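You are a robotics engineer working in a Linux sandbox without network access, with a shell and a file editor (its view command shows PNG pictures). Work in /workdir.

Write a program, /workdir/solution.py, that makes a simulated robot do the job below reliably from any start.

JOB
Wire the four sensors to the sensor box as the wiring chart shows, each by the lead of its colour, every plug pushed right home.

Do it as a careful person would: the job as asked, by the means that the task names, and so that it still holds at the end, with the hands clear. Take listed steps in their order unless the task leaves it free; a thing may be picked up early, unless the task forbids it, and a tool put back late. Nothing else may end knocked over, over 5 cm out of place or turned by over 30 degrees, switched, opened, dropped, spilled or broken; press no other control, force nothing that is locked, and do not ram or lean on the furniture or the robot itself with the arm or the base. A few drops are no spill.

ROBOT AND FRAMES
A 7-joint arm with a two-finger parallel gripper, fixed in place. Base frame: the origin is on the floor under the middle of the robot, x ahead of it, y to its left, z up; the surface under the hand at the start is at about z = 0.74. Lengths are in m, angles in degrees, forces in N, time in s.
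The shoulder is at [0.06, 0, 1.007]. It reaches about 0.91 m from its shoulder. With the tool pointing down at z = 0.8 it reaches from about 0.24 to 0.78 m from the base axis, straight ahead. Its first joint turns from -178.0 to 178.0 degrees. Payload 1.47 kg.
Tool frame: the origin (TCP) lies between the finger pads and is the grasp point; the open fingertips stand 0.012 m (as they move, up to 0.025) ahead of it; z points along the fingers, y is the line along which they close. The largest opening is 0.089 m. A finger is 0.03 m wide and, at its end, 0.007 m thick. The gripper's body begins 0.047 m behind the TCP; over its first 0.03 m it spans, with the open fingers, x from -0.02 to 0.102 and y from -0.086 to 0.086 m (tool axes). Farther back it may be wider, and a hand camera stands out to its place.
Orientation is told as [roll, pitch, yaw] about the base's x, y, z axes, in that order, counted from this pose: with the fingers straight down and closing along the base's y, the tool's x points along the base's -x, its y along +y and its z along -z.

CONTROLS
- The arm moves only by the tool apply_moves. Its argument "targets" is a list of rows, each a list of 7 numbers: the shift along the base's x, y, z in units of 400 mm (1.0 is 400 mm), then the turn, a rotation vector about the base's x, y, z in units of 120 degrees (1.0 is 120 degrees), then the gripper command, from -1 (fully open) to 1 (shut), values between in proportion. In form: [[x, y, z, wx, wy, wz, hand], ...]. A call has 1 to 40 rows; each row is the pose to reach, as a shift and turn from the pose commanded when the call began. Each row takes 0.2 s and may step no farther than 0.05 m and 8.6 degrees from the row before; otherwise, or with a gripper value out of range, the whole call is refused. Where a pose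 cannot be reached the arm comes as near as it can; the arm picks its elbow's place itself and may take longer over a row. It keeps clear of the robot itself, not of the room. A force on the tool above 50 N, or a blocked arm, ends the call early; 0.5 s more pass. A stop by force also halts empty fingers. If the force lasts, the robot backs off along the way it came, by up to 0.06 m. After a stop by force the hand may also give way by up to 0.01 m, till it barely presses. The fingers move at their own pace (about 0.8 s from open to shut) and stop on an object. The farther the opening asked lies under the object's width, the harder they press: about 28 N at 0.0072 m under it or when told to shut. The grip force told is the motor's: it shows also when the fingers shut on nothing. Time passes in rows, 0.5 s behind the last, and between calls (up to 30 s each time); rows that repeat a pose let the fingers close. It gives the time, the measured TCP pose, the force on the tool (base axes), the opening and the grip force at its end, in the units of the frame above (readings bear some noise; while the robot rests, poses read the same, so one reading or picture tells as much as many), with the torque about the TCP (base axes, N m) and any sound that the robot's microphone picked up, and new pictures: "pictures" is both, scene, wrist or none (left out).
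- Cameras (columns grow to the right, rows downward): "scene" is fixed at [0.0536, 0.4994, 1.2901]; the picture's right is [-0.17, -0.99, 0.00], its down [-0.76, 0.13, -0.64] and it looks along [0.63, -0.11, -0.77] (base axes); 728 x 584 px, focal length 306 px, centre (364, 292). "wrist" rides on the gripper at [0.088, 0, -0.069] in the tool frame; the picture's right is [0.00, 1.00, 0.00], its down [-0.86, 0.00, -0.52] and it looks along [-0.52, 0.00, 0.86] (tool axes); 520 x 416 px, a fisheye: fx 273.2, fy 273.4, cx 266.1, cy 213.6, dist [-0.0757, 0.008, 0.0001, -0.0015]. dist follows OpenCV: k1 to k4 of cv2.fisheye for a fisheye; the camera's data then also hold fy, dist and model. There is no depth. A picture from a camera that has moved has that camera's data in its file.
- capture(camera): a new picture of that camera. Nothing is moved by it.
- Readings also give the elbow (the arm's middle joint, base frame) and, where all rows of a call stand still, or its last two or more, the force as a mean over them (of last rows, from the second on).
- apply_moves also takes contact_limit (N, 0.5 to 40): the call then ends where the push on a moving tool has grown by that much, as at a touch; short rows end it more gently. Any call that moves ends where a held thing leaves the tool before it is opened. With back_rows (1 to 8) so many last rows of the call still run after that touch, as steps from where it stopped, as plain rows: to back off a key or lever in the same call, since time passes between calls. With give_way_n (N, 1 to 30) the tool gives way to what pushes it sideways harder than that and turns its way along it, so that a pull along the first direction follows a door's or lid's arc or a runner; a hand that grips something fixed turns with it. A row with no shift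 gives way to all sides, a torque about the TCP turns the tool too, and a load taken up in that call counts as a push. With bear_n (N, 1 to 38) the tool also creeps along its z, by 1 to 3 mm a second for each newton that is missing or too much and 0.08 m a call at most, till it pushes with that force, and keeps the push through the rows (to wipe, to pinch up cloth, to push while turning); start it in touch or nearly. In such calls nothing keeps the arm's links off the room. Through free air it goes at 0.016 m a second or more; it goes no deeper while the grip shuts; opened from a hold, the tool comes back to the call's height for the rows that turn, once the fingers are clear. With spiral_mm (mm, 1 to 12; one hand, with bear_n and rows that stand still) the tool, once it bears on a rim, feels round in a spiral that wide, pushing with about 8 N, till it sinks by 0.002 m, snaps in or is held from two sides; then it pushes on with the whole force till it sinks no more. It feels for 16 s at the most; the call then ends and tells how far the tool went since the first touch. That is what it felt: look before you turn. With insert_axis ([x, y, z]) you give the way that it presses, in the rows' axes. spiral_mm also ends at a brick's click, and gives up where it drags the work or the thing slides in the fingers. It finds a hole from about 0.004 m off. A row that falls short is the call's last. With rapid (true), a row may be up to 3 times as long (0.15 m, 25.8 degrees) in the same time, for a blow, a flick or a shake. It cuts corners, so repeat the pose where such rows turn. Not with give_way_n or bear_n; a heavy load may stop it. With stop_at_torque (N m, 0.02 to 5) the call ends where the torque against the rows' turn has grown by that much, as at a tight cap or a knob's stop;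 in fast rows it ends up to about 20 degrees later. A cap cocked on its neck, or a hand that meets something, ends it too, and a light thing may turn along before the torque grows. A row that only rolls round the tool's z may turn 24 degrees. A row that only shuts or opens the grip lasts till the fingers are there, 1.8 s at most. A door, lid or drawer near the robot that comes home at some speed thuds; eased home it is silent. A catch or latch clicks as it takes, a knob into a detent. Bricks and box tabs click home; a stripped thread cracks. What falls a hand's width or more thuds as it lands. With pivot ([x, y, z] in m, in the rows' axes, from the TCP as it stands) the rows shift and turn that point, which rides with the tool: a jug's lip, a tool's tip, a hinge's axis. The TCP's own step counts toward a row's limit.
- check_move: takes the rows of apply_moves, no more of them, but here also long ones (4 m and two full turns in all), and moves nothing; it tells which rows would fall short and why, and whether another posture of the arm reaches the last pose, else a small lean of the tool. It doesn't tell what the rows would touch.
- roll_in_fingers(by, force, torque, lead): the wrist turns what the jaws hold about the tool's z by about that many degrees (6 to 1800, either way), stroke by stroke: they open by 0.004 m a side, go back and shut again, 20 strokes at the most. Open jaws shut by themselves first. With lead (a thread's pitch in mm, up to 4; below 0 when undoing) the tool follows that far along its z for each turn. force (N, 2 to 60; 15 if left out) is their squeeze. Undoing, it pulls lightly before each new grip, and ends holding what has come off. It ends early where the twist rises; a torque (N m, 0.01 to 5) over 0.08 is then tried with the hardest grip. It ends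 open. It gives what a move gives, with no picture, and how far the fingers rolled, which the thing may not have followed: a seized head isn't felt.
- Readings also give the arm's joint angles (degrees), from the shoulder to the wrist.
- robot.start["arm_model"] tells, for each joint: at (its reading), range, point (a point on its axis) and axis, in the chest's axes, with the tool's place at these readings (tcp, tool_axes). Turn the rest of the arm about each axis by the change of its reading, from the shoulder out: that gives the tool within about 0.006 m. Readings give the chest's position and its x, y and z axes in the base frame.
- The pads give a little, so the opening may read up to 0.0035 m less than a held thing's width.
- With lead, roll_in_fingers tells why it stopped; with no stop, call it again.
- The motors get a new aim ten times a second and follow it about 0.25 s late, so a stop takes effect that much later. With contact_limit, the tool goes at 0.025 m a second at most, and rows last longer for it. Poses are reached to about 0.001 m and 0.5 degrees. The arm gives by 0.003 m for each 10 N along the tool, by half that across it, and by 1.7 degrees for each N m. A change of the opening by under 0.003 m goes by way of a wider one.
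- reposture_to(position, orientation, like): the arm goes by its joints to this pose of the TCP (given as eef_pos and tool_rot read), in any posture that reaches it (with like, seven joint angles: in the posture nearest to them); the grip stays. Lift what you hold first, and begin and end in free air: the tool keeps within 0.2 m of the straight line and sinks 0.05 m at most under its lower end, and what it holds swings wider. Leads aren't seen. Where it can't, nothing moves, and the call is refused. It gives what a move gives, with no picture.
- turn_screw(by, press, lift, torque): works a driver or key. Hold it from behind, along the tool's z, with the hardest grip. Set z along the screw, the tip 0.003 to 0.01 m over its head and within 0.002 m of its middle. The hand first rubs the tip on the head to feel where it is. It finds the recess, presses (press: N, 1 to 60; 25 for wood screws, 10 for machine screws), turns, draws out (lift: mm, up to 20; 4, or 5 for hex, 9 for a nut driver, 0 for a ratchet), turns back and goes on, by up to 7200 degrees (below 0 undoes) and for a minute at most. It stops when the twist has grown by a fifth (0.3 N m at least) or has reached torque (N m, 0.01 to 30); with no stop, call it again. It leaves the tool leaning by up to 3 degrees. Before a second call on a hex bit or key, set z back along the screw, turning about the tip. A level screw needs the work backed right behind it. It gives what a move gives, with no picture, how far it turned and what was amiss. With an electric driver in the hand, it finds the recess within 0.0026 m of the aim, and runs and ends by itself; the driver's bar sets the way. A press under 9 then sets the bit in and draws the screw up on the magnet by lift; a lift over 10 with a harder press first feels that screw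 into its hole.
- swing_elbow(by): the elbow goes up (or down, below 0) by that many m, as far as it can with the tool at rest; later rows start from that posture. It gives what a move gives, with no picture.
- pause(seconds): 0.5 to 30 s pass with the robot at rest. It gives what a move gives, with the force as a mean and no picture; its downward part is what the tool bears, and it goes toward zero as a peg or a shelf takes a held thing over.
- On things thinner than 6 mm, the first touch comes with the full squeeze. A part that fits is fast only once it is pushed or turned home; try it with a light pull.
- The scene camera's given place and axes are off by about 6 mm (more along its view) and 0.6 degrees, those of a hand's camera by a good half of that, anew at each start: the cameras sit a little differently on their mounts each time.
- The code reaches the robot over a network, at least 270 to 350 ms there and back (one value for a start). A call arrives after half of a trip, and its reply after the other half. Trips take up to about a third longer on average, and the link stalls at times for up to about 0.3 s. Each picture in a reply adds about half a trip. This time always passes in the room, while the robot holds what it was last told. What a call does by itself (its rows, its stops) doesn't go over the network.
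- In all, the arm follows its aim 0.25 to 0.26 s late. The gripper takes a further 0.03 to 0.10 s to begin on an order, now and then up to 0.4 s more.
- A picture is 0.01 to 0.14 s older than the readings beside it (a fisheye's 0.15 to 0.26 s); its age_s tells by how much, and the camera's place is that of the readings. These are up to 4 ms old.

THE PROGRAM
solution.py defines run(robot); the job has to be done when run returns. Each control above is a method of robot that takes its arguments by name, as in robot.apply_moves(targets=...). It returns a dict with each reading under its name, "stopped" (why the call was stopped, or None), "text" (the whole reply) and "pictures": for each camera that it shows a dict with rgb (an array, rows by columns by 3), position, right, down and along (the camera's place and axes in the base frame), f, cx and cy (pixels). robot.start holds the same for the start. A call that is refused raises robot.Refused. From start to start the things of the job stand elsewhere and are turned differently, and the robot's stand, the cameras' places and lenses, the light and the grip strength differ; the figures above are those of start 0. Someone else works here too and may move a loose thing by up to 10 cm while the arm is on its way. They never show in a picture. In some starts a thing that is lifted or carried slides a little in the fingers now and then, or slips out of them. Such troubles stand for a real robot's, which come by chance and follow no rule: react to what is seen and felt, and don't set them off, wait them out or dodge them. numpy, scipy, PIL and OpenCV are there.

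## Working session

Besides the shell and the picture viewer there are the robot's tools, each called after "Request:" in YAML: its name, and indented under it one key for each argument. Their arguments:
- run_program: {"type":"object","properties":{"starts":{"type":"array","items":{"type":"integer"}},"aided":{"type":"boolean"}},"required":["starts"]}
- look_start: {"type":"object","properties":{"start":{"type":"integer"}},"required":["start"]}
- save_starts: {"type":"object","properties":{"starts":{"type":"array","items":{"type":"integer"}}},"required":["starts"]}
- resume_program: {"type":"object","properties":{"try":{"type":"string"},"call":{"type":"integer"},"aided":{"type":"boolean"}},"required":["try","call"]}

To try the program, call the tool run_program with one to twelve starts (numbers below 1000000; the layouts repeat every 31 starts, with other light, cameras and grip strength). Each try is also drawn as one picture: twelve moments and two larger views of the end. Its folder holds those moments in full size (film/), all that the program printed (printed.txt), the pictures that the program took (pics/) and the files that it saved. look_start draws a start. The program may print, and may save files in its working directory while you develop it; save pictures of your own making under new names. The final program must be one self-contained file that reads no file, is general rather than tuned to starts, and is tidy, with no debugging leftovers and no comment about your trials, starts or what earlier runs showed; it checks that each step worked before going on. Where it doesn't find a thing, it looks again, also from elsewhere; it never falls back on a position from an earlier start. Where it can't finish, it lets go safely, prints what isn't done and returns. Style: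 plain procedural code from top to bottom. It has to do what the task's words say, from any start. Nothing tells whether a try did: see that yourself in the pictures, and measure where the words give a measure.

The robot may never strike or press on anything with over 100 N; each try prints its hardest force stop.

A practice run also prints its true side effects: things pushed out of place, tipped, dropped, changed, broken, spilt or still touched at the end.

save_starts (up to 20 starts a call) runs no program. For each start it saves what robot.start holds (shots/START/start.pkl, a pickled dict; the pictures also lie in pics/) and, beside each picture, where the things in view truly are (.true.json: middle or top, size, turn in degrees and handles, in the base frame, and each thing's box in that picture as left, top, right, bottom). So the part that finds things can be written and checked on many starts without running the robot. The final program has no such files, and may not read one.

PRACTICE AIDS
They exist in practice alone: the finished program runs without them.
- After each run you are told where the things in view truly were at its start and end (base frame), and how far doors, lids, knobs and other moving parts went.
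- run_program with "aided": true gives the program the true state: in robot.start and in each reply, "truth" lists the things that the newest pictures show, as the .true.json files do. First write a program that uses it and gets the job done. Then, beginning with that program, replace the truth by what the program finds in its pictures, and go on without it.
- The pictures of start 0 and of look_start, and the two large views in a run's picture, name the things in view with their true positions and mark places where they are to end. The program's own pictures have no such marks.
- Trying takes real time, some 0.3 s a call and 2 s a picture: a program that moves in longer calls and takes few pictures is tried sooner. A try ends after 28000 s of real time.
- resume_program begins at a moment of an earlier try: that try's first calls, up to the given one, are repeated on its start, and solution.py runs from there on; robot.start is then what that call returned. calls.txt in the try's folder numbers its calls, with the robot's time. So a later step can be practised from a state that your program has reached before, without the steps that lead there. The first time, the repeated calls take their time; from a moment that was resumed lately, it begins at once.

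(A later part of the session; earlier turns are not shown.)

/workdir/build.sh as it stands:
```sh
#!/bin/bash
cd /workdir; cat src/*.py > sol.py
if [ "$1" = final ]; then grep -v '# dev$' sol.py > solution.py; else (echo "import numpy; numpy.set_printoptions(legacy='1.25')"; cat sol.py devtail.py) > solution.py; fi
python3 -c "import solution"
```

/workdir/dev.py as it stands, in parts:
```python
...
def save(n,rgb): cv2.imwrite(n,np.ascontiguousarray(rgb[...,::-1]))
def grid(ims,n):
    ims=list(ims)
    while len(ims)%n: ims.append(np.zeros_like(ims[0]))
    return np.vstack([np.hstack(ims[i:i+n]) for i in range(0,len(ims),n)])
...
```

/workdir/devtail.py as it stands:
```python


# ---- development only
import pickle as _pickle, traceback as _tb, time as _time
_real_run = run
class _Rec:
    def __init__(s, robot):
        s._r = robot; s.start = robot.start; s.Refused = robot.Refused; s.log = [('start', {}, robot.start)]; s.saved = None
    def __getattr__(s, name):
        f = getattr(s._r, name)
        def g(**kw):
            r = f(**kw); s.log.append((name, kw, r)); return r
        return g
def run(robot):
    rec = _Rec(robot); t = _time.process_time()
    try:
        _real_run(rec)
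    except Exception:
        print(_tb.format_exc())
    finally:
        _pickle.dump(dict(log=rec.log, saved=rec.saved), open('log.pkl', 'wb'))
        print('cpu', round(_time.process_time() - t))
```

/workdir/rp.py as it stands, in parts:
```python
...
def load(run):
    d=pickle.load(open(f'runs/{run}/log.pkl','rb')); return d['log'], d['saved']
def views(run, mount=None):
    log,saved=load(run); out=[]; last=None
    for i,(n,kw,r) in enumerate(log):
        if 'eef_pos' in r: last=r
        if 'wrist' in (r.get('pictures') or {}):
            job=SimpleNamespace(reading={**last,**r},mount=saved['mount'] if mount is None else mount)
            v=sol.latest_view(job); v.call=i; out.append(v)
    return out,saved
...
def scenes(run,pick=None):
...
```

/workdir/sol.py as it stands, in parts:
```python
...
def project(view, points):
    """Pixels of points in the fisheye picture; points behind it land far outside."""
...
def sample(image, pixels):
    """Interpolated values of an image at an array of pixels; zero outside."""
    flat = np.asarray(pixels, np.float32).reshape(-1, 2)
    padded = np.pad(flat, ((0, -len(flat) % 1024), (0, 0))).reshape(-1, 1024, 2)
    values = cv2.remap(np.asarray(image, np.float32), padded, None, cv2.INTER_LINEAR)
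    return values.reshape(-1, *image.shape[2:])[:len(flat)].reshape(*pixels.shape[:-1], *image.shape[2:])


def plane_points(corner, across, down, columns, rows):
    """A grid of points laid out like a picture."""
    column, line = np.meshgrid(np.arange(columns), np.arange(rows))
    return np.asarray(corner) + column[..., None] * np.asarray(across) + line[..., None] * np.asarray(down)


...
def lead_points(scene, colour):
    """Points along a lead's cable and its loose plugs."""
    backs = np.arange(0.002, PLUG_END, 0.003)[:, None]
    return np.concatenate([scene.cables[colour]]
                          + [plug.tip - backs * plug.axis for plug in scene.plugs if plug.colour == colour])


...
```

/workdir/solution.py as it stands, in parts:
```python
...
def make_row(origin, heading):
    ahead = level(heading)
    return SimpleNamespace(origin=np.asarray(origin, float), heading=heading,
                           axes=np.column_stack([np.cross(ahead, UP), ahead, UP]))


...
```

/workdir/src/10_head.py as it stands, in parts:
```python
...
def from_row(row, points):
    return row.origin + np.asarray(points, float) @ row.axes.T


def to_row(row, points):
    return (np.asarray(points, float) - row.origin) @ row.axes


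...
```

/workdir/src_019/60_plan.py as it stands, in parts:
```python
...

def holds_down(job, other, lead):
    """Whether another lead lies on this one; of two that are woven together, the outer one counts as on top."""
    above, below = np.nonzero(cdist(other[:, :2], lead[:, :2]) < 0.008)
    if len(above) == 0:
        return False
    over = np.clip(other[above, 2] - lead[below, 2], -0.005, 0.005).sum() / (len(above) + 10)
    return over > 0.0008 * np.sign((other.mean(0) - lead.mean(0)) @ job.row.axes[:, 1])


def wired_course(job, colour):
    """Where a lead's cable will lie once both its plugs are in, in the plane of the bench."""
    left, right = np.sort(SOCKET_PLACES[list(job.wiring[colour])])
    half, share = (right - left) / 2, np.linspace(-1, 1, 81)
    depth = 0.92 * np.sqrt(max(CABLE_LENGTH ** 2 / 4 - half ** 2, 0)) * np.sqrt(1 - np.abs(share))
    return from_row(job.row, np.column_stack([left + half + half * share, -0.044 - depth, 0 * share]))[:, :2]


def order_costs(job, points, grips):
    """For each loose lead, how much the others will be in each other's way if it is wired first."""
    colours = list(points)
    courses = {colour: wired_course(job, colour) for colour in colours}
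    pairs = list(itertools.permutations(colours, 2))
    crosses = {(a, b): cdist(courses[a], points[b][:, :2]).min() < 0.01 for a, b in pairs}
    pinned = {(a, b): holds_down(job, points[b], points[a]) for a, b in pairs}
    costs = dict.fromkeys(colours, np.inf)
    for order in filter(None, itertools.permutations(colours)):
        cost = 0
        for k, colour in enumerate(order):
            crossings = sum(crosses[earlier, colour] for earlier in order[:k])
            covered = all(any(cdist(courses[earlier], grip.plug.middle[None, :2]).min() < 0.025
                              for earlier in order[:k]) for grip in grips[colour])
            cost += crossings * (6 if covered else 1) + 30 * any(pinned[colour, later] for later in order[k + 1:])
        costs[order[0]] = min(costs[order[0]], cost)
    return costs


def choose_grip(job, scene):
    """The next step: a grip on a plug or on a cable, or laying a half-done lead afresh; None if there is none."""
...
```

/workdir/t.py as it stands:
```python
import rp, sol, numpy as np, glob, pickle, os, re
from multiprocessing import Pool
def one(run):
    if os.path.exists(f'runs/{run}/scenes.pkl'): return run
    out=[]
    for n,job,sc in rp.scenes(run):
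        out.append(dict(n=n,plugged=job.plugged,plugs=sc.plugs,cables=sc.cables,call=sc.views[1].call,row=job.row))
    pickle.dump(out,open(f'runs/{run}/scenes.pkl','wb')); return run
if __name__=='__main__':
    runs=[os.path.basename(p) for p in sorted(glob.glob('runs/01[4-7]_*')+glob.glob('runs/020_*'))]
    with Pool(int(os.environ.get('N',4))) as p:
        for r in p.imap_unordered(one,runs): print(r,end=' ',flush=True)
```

```bash
cd /workdir && (OMP_NUM_THREADS=1 OPENBLAS_NUM_THREADS=1 N=2 nohup python3 t.py > scenes.log 2>&1 &) ; cat mkres.py; cat dev.py | head -30
```

```text
import sys
from rp import *
run=sys.argv[1]; log,sv=load(run)
open('solution.py','a').write(f'''
def _real_run(robot):
    job = SimpleNamespace(robot=robot, reading=robot.start, opening=WORK_OPENING, snapped=False, mount=np.array({sv['mount'].tolist()}),
        plugged={eval(sys.argv[2])}, depths={{}}, missed=[], presses=Counter(), setbacks=Counter(), moves=Counter(), seat={{}}, bench_rgb=np.array([150.,150,140]))
    job.row = make_row({sv['row'].origin.tolist()}, {sv['row'].heading}); job.sockets = np.array({sv['sockets'].tolist()}); job.wiring = {WIRING}
    robot.saved = dict(row=job.row, mount=job.mount, sockets=job.sockets)
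    wire_up(job)
    print([float(job.seat[s][0]) for s in range(8)], [round(float(job.depths.get(s, 0)) * 1000, 1) for s in range(8)])
''')
L=[v.call for v in views(run)[0] if np.linalg.norm(sol.to_row(sv['row'],v.given_place)-[0,-0.08,0.32])<0.01]; print(L)
import numpy as np, cv2, pickle, json
def project(cam,P):
    P=np.asarray(P,float); d=P-np.asarray(cam['position'])
    x=d@np.asarray(cam['right']);y=d@np.asarray(cam['down']);z=d@np.asarray(cam['along'])
    if cam.get('model')=='fisheye':
        r=np.hypot(x,y)+1e-12; th=np.arctan2(r,z); k=cam['dist']; t2=th*th
        td=th*(1+t2*(k[0]+t2*(k[1]+t2*(k[2]+t2*k[3]))))
        td=np.where(th<1.35,td,50)
        return np.stack([cam['cx']+cam['f']*td*x/r,cam['cy']+cam['fy']*td*y/r],-1)
    z=np.maximum(z,1e-6)
    return np.stack([cam['cx']+cam['f']*x/z,cam['cy']+cam['f']*y/z],-1)
def plane(cam,o,u,v,nu,nv):
    a,b=np.meshgrid(np.arange(nu),np.arange(nv))
    P=np.asarray(o)+a[...,None]*np.asarray(u)+b[...,None]*np.asarray(v)
    uv=project(cam,P).astype(np.float32)
    return cv2.remap(cam['rgb'],uv[...,0],uv[...,1],cv2.INTER_CUBIC)
def start(i): return pickle.load(open(f'shots/{i}/start.pkl','rb'))
def truth(i):
    T=[]
    for c in('scene','wrist'):
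        for t in json.load(open(f'shots/{i}/pics/000_{c}.true.json'))['things']:
            if not any(t['name']==s['name'] and t['centre']==s['centre'] for s in T): T.append(t)
    return T
def save(n,rgb): cv2.imwrite(n,np.ascontiguousarray(rgb[...,::-1]))
def grid(ims,n):
    ims=list(ims)
    while len(ims)%n: ims.append(np.zeros_like(ims[0]))
    return np.vstack([np.hstack(ims[i:i+n]) for i in range(0,len(ims),n)])
def loadpic(p):
    c=json.load(open(p[:-4]+'.json')); c={k:(np.array(v) if isinstance(v,list) else v) for k,v in c.items()}
```

```bash
cd /workdir && ./build.sh && python3 - <<'EOF'
from rp import *
log,sv=load('020_start46')
rows=log[103][1]['targets']
print(len(rows), log[103][1].keys())
open('solution.py','a').write(f'''
def _real_run(robot):
    rows=np.array({rows})
    done=np.zeros(6); base=Rotation.identity()
    for k in range(1,36,2):
        r=rows[k]
        R=Rotation.from_rotvec(r[3:6]*120,degrees=True)
        mid=rows[k-1]; Rm=Rotation.from_rotvec(mid[3:6]*120,degrees=True)
        t=[[*(mid[:3]-done[:3]),*((Rm*base.inv()).as_rotvec(degrees=True)/120),1.0],[*(r[:3]-done[:3]),*((R*base.inv()).as_rotvec(degrees=True)/120),1.0]]
        rep=robot.apply_moves(targets=[[float(x) for x in q] for q in t],contact_limit=4,pictures="both")
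        done=r; base=R
        print(k,rep["eef_pos"],rep["ft_force"],rep.get("heard"))
    robot.saved=dict(row=make_row({sv['row'].origin.tolist()}, {sv['row'].heading}),mount=np.array({sv['mount'].tolist()}),sockets=np.array({sv['sockets'].tolist()}))
''')
EOF
```

```text
36 dict_keys(['targets', 'contact_limit'])
```

Request:
resume_program:
  try: "020_start46"
  call: 102

```text
start 46: the program ran to its end; ended at 332 s after 18 calls; force stops 0; side effects: st yellow lead a on the floor; st yellow lead b on the floor; st green lead a is still touched; picture: runs/021_start46/film.png
truly, at the start (base frame, m): green lead middle [0.541, 0.33, 0.744]; green plug middle [0.46, 0.401, 0.747], turned -121.0 degrees; green plug middle [0.483, 0.441, 0.747], turned 60.0 degrees; yellow lead middle [0.56, 0.266, 0.743]; yellow plug middle [0.433, 0.278, 0.747], turned 81.0 degrees; yellow plug middle [0.445, 0.322, 0.748], turned -14.0 degrees; purple lead middle [0.174, 0.51, 0.743]; purple plug middle [0.27, 0.424, 0.747], turned 60.0 degrees; purple plug middle [0.294, 0.463, 0.747], turned 61.0 degrees; orange lead middle [0.232, 0.572, 0.743]; orange plug middle [0.344, 0.51, 0.747], turned 73.0 degrees; orange plug middle [0.359, 0.553, 0.747], turned 72.0 degrees
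truly, at the end (base frame, m): green lead middle [0.332, 0.514, 0.975]; green plug middle [0.404, 0.51, 1.155], turned 49.0 degrees; green plug middle [0.339, 0.477, 0.763], turned 21.0 degrees; yellow lead middle [0.432, 0.051, 0.003]; purple lead middle [0.432, 0.337, 0.764]; purple plug middle [0.55, 0.394, 0.78], turned 31.0 degrees; purple plug middle [0.488, 0.456, 0.781], turned 118.0 degrees; orange lead middle [0.232, 0.572, 0.743]; orange plug middle [0.344, 0.51, 0.747], turned 73.0 degrees; orange plug middle [0.359, 0.553, 0.747], turned 72.0 degrees; sensor carton middle [0.733, 0.786, 1.19], turned -41.0 degrees
truly, parts that move: brown mailer left inner wall turns from 90 (shut) to 0 (open) degrees: -0 at the start, -0 to -0 on the way, -0 at the end; brown mailer left wall top turns from 90 (shut) to 0 (open) degrees: -0 at the start, -0 to -0 on the way, -0 at the end
1 [0.4703, 0.3968, 0.8108] [-1.0, -2.1, -1.5] None
3 [0.4661, 0.3948, 0.8538] [0.4, 0.2, -0.2] None
5 [0.4593, 0.3884, 0.9003] [-0.2, 0.0, -0.6] None
7 [0.4521, 0.3802, 0.9496] [0.2, 0.7, -0.3] None
9 [0.4448, 0.3733, 0.9985] [-0.2, -0.6, -1.4] None
11 [0.4436, 0.3714, 1.0365] [0.7, -0.2, -0.4] None
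13 [0.443, 0.3706, 1.0636] [0.0, 0.2, -0.8] None
15 [0.443, 0.3693, 1.0922] [-0.3, -1.0, -0.3] None
17 [0.4429, 0.3693, 1.121] [-0.5, -0.3, 0.1] None
19 [0.4432, 0.3715, 1.1696] [0.5, -0.2, -0.1] None
21 [0.4427, 0.3693, 1.2144] [1.0, 0.5, -0.4] None
23 [0.4444, 0.3695, 1.258] [-0.5, 0.0, 0.2] thud
25 [0.4366, 0.3921, 1.2789] [0.1, -1.6, -0.3] None
27 [0.4188, 0.4339, 1.2796] [0.0, -0.8, 0.2] None
29 [0.4018, 0.4779, 1.2804] [0.4, 0.4, -1.0] None
31 [0.3934, 0.4987, 1.2591] [-0.2, -0.5, -0.9] None
33 [0.3941, 0.4989, 1.2152] [-0.7, 0.1, -0.8] None
35 [0.3925, 0.4983, 1.1721] [-0.3, 0.9, 0.0] None
cpu 1
```

```bash
cd /workdir && cat scenes.log; echo; python3 - <<'EOF'
from rp import *
log,sv=load('021_start46')
S=[];W=[]
for i,(n,kw,r) in enumerate(log[1:]):
    p=r['pictures']
    S.append(cv2.resize(np.asarray(p['scene']['rgb'])[150:520,230:560],None,fx=1.0,fy=1.0)); W.append(cv2.resize(np.asarray(p['wrist']['rgb']),(330,264)))
pick=[1,3,4,6,8,9,10,11]
save('v/a.png',grid([np.vstack([S[k],W[k]]) for k in pick],4))
EOF
```

```text
014_start0 014_start3 014_start4 014_start6 014_start7 014_start8 014_start9 015_start10 015_start11 014_start1 015_start12 015_start14 015_start13 015_start2 015_start15 016_start16 015_start5 016_start17 016_start18 016_start20 016_start19 016_start21 016_start22 016_start23 017_start24 017_start25 017_start26 017_start27 017_start28 017_start29 017_start30 017_start37 017_start40 020_start43 020_start45 020_start44 020_start46 020_start47 020_start48 020_start49 020_start50 020_start51 
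```

View /workdir/v/a.png

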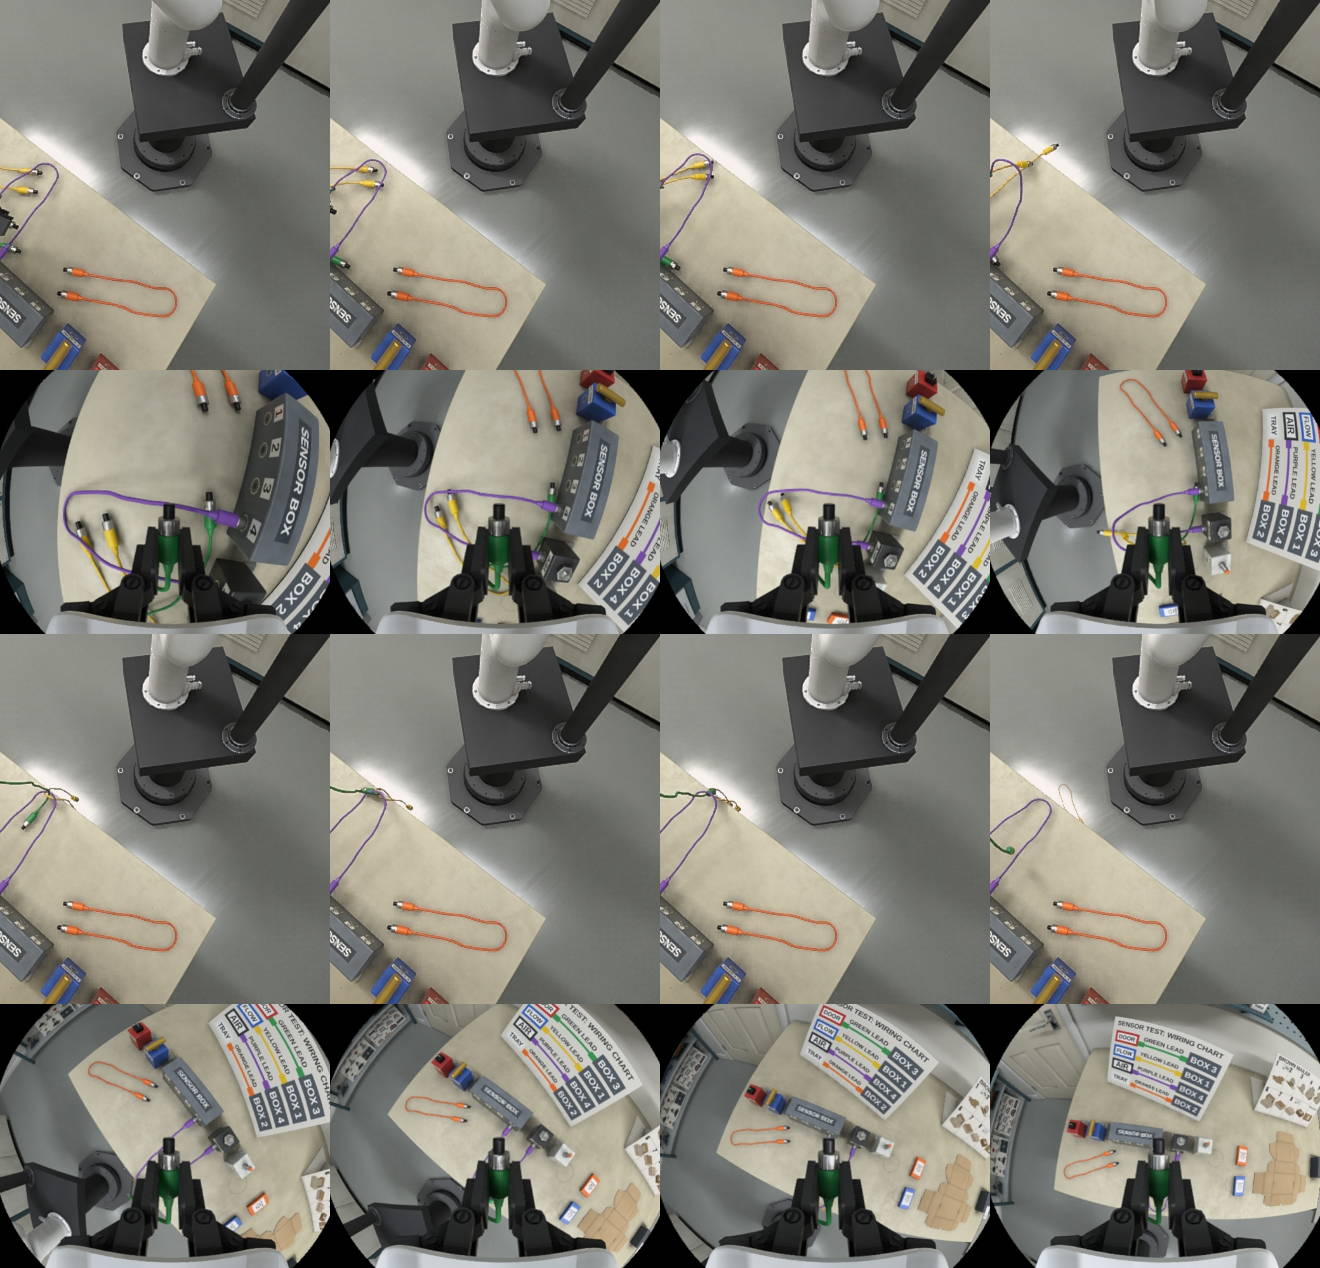

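```bash
cd /workdir && cat > t2.py <<'EOF'
import pickle, glob, os, re, numpy as np, sol
from types import SimpleNamespace as NS
from scipy.spatial.distance import cdist
tot=0; touch=0
for p in sorted(glob.glob('runs/*/scenes.pkl')):
    run=p.split('/')[1]; S=pickle.load(open(p,'rb'))
    steps={}
    for l in open(f'runs/{run}/printed.txt'):
        m=re.match(r'(\d+) (.*)',l)
        if m: steps[int(m[1])]=m[2].strip(); last=int(m[1])
        elif 'carry stopped' in l or 'held back' in l: steps[last]+=' !'
    for a,b in zip(S,S[1:]):
        row=a['row']; st=steps.get(a['n'],'')
        col=next((c for c in sol.LEADS if c in st.split()[:2]),None)
        if col is None: continue
        cnt=lambda s,c:list(s['plugged'].values()).count(c)
        P=lambda s,c:sol.to_row(row,sol.lead_points(NS(cables=s['cables'],plugs=s['plugs']),c))
        first=cnt(a,col)==0
        me=P(a,col)
        if len(me)==0: continue
        under=[c for c in sol.LEADS if cnt(a,c)==2 and len(P(a,c)) and cdist(P(a,c)[:,:2],me[:,:2]).min()<0.006]
        tot+=first
        for c in sol.LEADS:
            if c==col or cnt(a,c): continue
            x,y=P(a,c),P(b,c)
            if len(x)==0: continue
            n=(cdist(x[:,:2],me[:,:2])<0.008).sum()
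            mv=np.percentile(cdist(y[:,:2],x[:,:2]).min(1),90) if len(y) else 9
            if (n>0 and first) or mv>0.015:
                i,j=np.nonzero(cdist(x[:,:2],me[:,:2])<0.008)
                over=np.clip(x[i,2]-me[j,2],-0.005,0.005).sum()/(len(i)+10)
                print(run[:3],run[9:],a['n'],st[:14],'!' if '!' in st else '','1st' if first else '2nd','|',c,'n',n,'ov',round(over*1000,1),'under',''.join(u[0] for u in under),'mv',round(mv*1000),'dmin',round(x[:,1].min()*1000),round(y[:,1].min()*1000) if len(y) else None)
print(tot)
EOF
python3 t2.py
```

```text
014 0 3 green DOOR [ 1  1st | yellow n 56 ov -2.8 under o mv 1 dmin -173 -173
014 1 5 yellow FLOW [   1st | green n 357 ov -0.9 under po mv 104 dmin -192 -267
014 6 0 green BOX 3 [   1st | yellow n 709 ov -1.4 under  mv 4 dmin -179 -179
014 6 6 cable orange [  1st | purple n 81 ov -1.2 under gy mv 24 dmin -200 -206
014 6 7 cable purple [  1st | orange n 283 ov -2.9 under y mv 11 dmin -279 -291
014 6 8 purple AIR [-1  1st | orange n 556 ov -0.6 under y mv 1 dmin -291 -291
014 6 9 purple BOX 4 [  1st | orange n 584 ov 0.4 under y mv 1 dmin -291 -290
014 6 10 cable purple [  1st | orange n 495 ov -0.3 under y mv 13 dmin -290 -292
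014 6 11 purple BOX 4 [  1st | orange n 241 ov -3.8 under g mv 2 dmin -292 -292
014 7 2 purple BOX 4 [  1st | orange n 44 ov 0.2 under g mv 1 dmin -162 -162
014 8 3 orange BOX 2 [  2nd | green n 242 ov -4.8 under  mv 17 dmin -114 -110
014 9 1 orange BOX 2 [  2nd | yellow n 1086 ov -2.8 under  mv 17 dmin -203 -175
014 9 4 cable yellow [  1st | green n 455 ov -0.1 under po mv 49 dmin -128 -175
014 9 8 cable yellow [  1st | green n 188 ov 0.6 under po mv 2 dmin -178 -178
014 9 9 cable yellow [  1st | green n 151 ov 0.6 under po mv 3 dmin -178 -180
014 9 10 cable yellow [  1st | green n 349 ov 0.6 under po mv 24 dmin -180 -200
014 9 11 yellow BOX 1 [  1st | green n 329 ov -1.7 under po mv 113 dmin -200 -285
015 10 0 orange TRAY [-  1st | purple n 95 ov -1.7 under  mv 1 dmin -207 -207
015 10 6 cable orange [  1st | purple n 71 ov -2.0 under gy mv 31 dmin -208 -193
015 10 7 orange BOX 2 [  1st | purple n 198 ov -1.1 under gy mv 2 dmin -193 -193
015 12 2 orange TRAY [   1st | purple n 0 ov 0.0 under y mv 19 dmin -96 -126
015 13 3 orange TRAY [   1st | purple n 129 ov -1.2 under y mv 8 dmin -212 -213
015 14 2 cable yellow [  1st | green n 44 ov -0.6 under o mv 2 dmin -113 -114
015 14 3 yellow FLOW [   1st | purple n 40 ov -1.1 under o mv 2 dmin -190 -191
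015 15 2 green DOOR [ 5  1st | yellow n 203 ov -1.0 under p mv 2 dmin -194 -194
015 15 6 yellow BOX 1 [ ! 1st | green n 127 ov 0.4 under po mv 20 dmin -120 -101
015 15 7 yellow BOX 1 [  1st | green n 95 ov -0.4 under po mv 90 dmin -101 -202
015 5 5 orange TRAY [   1st | purple n 408 ov -1.0 under y mv 10 dmin -278 -274
016 18 0 yellow FLOW [   1st | green n 306 ov 0.1 under  mv 146 dmin -85 -187
016 18 4 purple AIR [ -  1st | green n 112 ov 0.2 under y mv 14 dmin -188 -172
016 19 2 orange TRAY [-  1st | purple n 63 ov -1.1 under g mv 2 dmin -191 -191
016 19 3 orange BOX 2 [  1st | purple n 108 ov -2.1 under g mv 6 dmin -191 -188
016 19 4 orange BOX 2 [  1st | yellow n 505 ov -3.3 under g mv 5 dmin -198 -196
016 19 4 orange BOX 2 [  1st | purple n 132 ov -3.3 under g mv 1 dmin -188 -181
016 20 0 purple AIR [ -  1st | orange n 550 ov -2.5 under  mv 5 dmin -193 -202
016 20 3 orange BOX 2 [  2nd | green n 460 ov -4.9 under p mv 19 dmin -169 -174
016 20 4 cable yellow [  1st | green n 63 ov -0.8 under po mv 12 dmin -174 -182
016 20 5 green DOOR [ 9  1st | yellow n 5 ov -1.6 under po mv 19 dmin -196 -209
016 21 2 green DOOR [   ! 1st | yellow n 30 ov -2.8 under p mv 3 dmin -212 -212
016 21 3 green BOX 3 [   1st | yellow n 196 ov -2.0 under p mv 4 dmin -212 -211
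016 22 0 purple BOX 4 [  1st | green n 0 ov 0.0 under  mv 16 dmin -193 -198
016 22 0 purple BOX 4 [  1st | orange n 34 ov -1.9 under  mv 4 dmin -115 -114
016 22 4 yellow FLOW [   1st | green n 460 ov -1.4 under po mv 68 dmin -198 -264
016 23 2 green DOOR [ 8  1st | yellow n 100 ov -1.5 under o mv 82 dmin -194 -213
017 28 0 yellow FLOW [   1st | green n 234 ov -0.2 under  mv 2 dmin -119 -120
017 29 2 green DOOR [10  1st | yellow n 538 ov -1.7 under o mv 1 dmin -176 -176
017 29 5 cable green [   1st | yellow n 254 ov -1.0 under po mv 5 dmin -176 -171
017 29 6 green DOOR [ -  1st | yellow n 272 ov -1.0 under p mv 66 dmin -171 -188
017 30 0 green BOX 3 [   1st | yellow n 86 ov -1.4 under  mv 2 dmin -196 -196
017 37 2 green DOOR [ 6  1st | yellow n 515 ov -2.3 under p mv 3 dmin -178 -179
017 40 0 green DOOR [    1st | yellow n 909 ov -0.8 under  mv 111 dmin -205 -211
020 44 7 purple BOX 4 [  1st | orange n 236 ov 0.3 under gy mv 2 dmin -119 -119
020 45 3 green DOOR [10  1st | yellow n 181 ov -1.2 under o mv 2 dmin -192 -191
020 46 3 green DOOR [ 5  1st | yellow n 128 ov -0.9 under p mv 9000 dmin -194 None
020 47 1 orange BOX 2 [  2nd | yellow n 823 ov -4.4 under  mv 18 dmin -198 -169
020 49 0 yellow FLOW [   1st | green n 294 ov -0.2 under  mv 143 dmin -85 -231
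020 49 7 cable green [   1st | orange n 1 ov -0.3 under p mv 2 dmin -102 -103
020 50 2 orange TRAY [-  1st | purple n 159 ov -1.5 under g mv 21 dmin -191 -213
020 50 5 purple BOX 4 [  1st | yellow n 580 ov -1.4 under o mv 13 dmin -205 -200
020 51 0 purple AIR [ -  1st | orange n 639 ov -1.6 under  mv 3 dmin -194 -202
020 51 2 yellow FLOW [   1st | green n 370 ov -0.7 under p mv 14 dmin -169 -152
240
```

```bash
cd /workdir && cat > t3.py <<'EOF'
from rp import *
import re,sys
def pic(run,n,cell=0.0008,x0=-0.03,x1=0.33):
    V,sv=views(run); row=sv['row']
    L=[i for i,v in enumerate(V) if np.linalg.norm(sol.to_row(row,v.given_place)-[0,-0.08,0.32])<0.01]
    v=V[L[n]+1] if x0>-0.2 else V[L[n]-1]
    g=sol.plane_points(sol.from_row(row,[x0,0.0,0.005]),cell*row.axes[:,0],-cell*row.axes[:,1],int((x1-x0)/cell),int(0.28/cell))
    im=sol.sample(v.rgb,sol.project(v,g)); im=np.clip(im*170/np.median(im),0,255).astype(np.uint8)
    for l in open(f'runs/{run}/printed.txt'):
        m=re.match(rf'{n} .*?\[(.*?)\]',l)
        if m:
            p=np.array(m[1].split(),float)/1000; cv2.circle(im,(int((p[0]-x0)/cell),int(-p[1]/cell)),7,(255,0,0),1)
    cv2.putText(im,f'{run} {n}',(5,im.shape[0]-6),0,0.5,(255,255,0),1); return im
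if __name__=='__main__':
    C=[('014_start1',5),('014_start9',11),('015_start15',7),('016_start18',0),('016_start22',4),('016_start23',2),('017_start29',6),('017_start40',0),('020_start46',3),('020_start49',0),('015_start15',2),('020_start51',2)]
    save('v/a.png',grid([pic(*c) for c in C],3))
EOF
python3 t3.py
```

```text
(no output)
```

View /workdir/v/a.png

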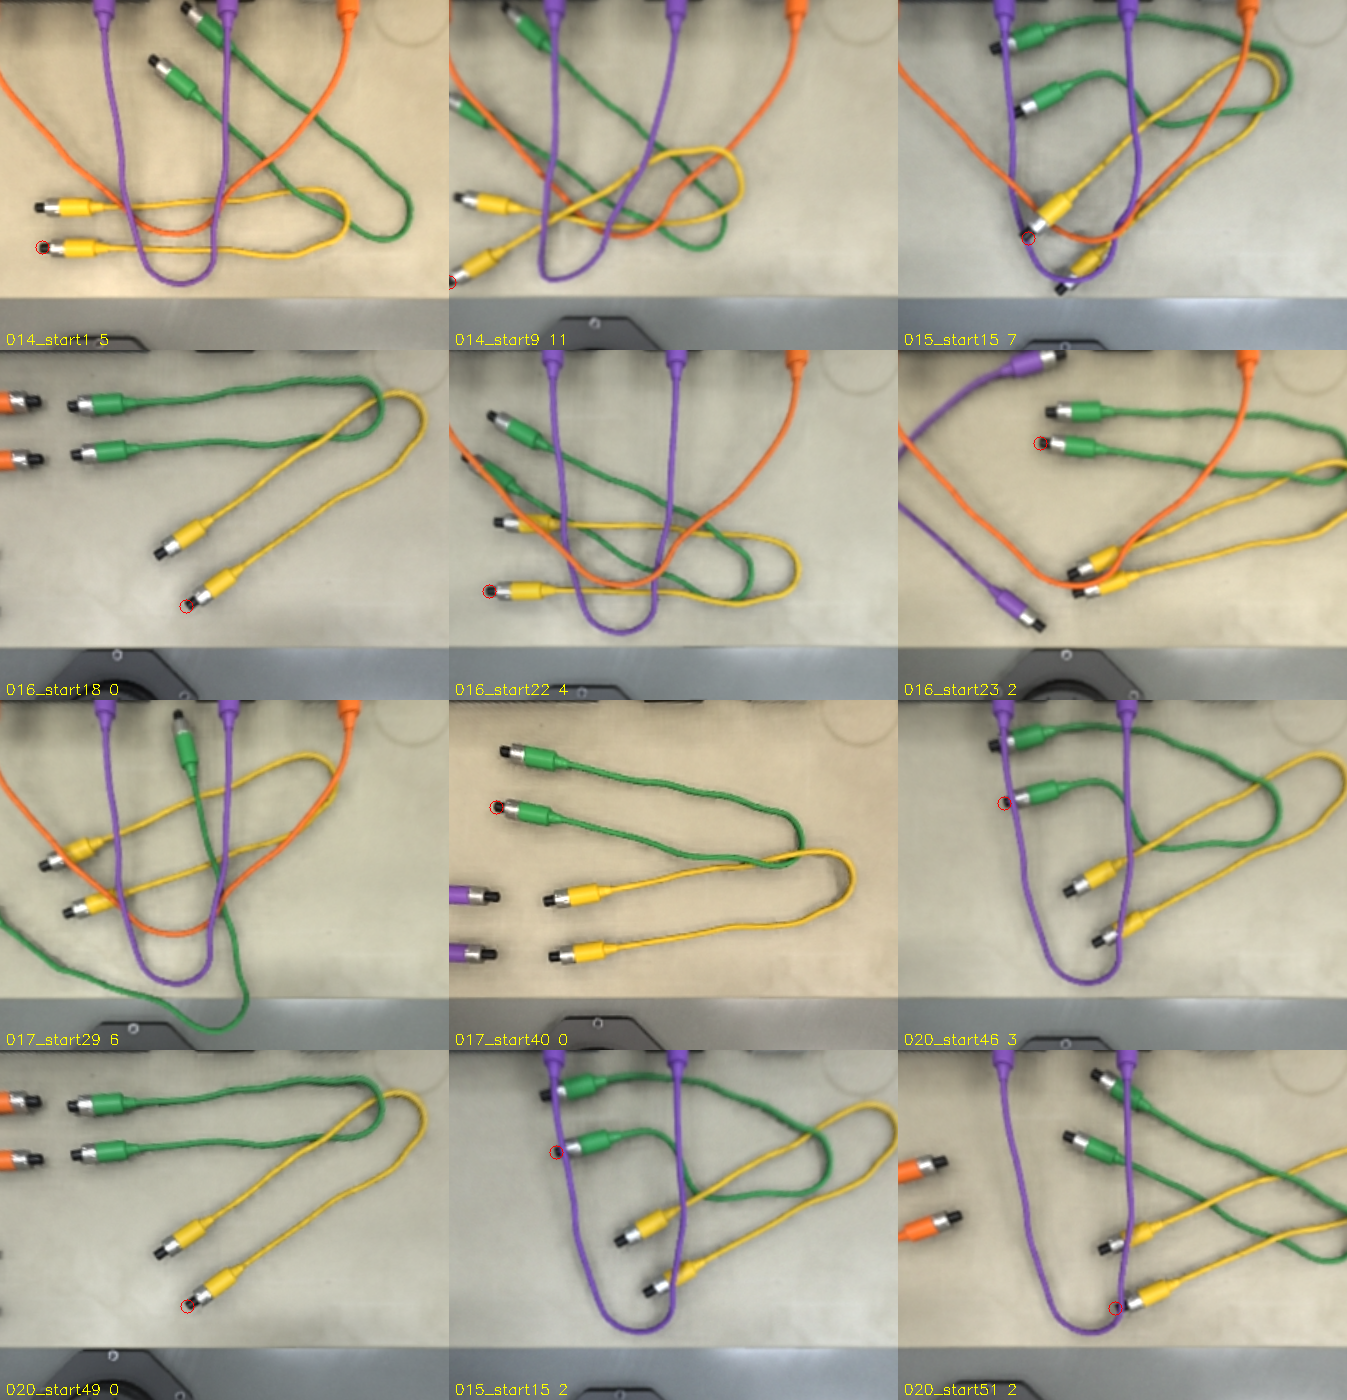

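```bash
cd /workdir && cp -r src src_020 && python3 - <<'EOF'
p='src/60_plan.py'; s=open(p).read()
old=s[s.index("def holds_down("):s.index("def wired_course(")]
new='''def overlap(job, lead, other):
    """Whether another lead holds this one down, and how likely the two are hooked into each other.

    Of two that lie as much over as under each other, the outer one counts as on top.
    """
    below, above = np.nonzero(cdist(lead[:, :2], other[:, :2]) < 0.008)
    if len(above) == 0:
        return False, 0.0
    over = np.clip(other[above, 2] - lead[below, 2], -0.005, 0.005).sum() / (len(above) + 10)
    outer = np.sign((lead.mean(0) - other.mean(0)) @ job.row.axes[:, 1])
    return over > -0.0008 * outer, float(np.clip(1.5 - abs(over) / 0.002, 0.3, 1))


'''
s=s.replace(old,new)
old=s[s.index("    pinned = {(a, b): holds_down"):s.index("        costs[order[0]] = min")]
new='''    overlaps = {(a, b): overlap(job, points[a], points[b]) for a, b in pairs}
    costs = dict.fromkeys(colours, np.inf)
    for order in filter(None, itertools.permutations(colours)):
        cost = 0
        for k, colour in enumerate(order):
            crossings = sum(crosses[earlier, colour] for earlier in order[:k])
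            covered = all(any(cdist(courses[earlier], grip.plug.middle[None, :2]).min() < 0.025
                              for earlier in order[:k]) for grip in grips[colour])
            cost += crossings * (6 if covered else 1)
            for pinned, hooked in (overlaps[colour, later] for later in order[k + 1:]):
                cost += 30 * pinned + 25 * hooked * bool(crossings)
'''
s=s.replace(old,new)
s=s.replace('''    """For each loose lead, how much the others will be in each other's way if it is wired first."""''',
'''    """For each loose lead, how much the others will be in each other's way if it is wired first.

    A lead that is drawn out from under a wired one could drag a lead that is hooked into it off the bench.
    """''')
open(p,'w').write(s)
EOF
./build.sh; cat src_020/*.py > sol_old.py; cat > t2.py <<'EOF'
import pickle, glob, os, re, numpy as np, sol, sol_old, rp, itertools
from collections import Counter
from types import SimpleNamespace as NS
for p in sorted(glob.glob('runs/*/scenes.pkl')):
    run=p.split('/')[1]; a=pickle.load(open(p,'rb'))[0]
    row=a['row']; sc=NS(cables=a['cables'],plugs=a['plugs'])
    job=NS(row=row,sockets=sol.from_row(row,[(s,0,0.04) for s in sol.SOCKET_PLACES]),plugged={},missed=[],wiring=rp.WIRING,moves=Counter(),setbacks=Counter())
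    P={c:sol.lead_points(sc,c) for c in sol.LEADS}
    ov=[(x[0]+y[0],sol.overlap(job,P[x],P[y])) for x,y in itertools.combinations(sol.LEADS,2)]
    g=sol.choose_grip(job,sc); o=sol_old.choose_grip(job,sc)
    t=[f'{n}:{int(o_[0])},{o_[1]:.1f}' for n,o_ in ov if o_[1]]
    if t or g.colour!=o.colour: print(run,o.colour,'->',g.colour,g.kind,t)
EOF
python3 t2.py
```

```text
014_start0 purple -> green plug ['gy:0,0.3']
014_start1 yellow -> yellow plug ['gy:1,0.7']
014_start6 green -> green plug ['gy:0,0.8']
014_start7 yellow -> purple plug ['po:0,1.0']
014_start9 yellow -> yellow plug ['gy:1,1.0']
015_start10 orange -> orange plug ['po:1,0.6']
015_start14 orange -> green plug ['gy:0,0.3']
015_start15 purple -> green plug ['gy:0,1.0']
016_start18 yellow -> yellow plug ['gy:1,1.0']
016_start19 green -> orange plug ['po:1,0.9']
016_start20 purple -> yellow plug ['gy:1,1.0', 'po:0,0.3']
016_start21 purple -> green plug ['gy:0,0.4']
016_start22 purple -> yellow plug ['gy:1,1.0', 'po:0,0.6']
016_start23 orange -> green plug ['gy:0,1.0']
017_start28 yellow -> yellow plug ['gy:1,1.0', 'po:0,1.0']
017_start29 orange -> green plug ['gy:0,0.6']
017_start30 green -> green plug ['gy:0,0.8']
017_start37 purple -> green plug ['gy:0,0.5']
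017_start40 green -> green plug ['gy:0,1.0']
020_start45 orange -> green plug ['gy:0,0.8']
020_start46 purple -> yellow plug ['gy:1,1.0']
020_start49 yellow -> yellow plug ['gy:1,1.0']
020_start50 green -> orange plug ['po:1,0.6']
020_start51 purple -> yellow plug ['gy:1,1.0', 'po:0,0.7']
```

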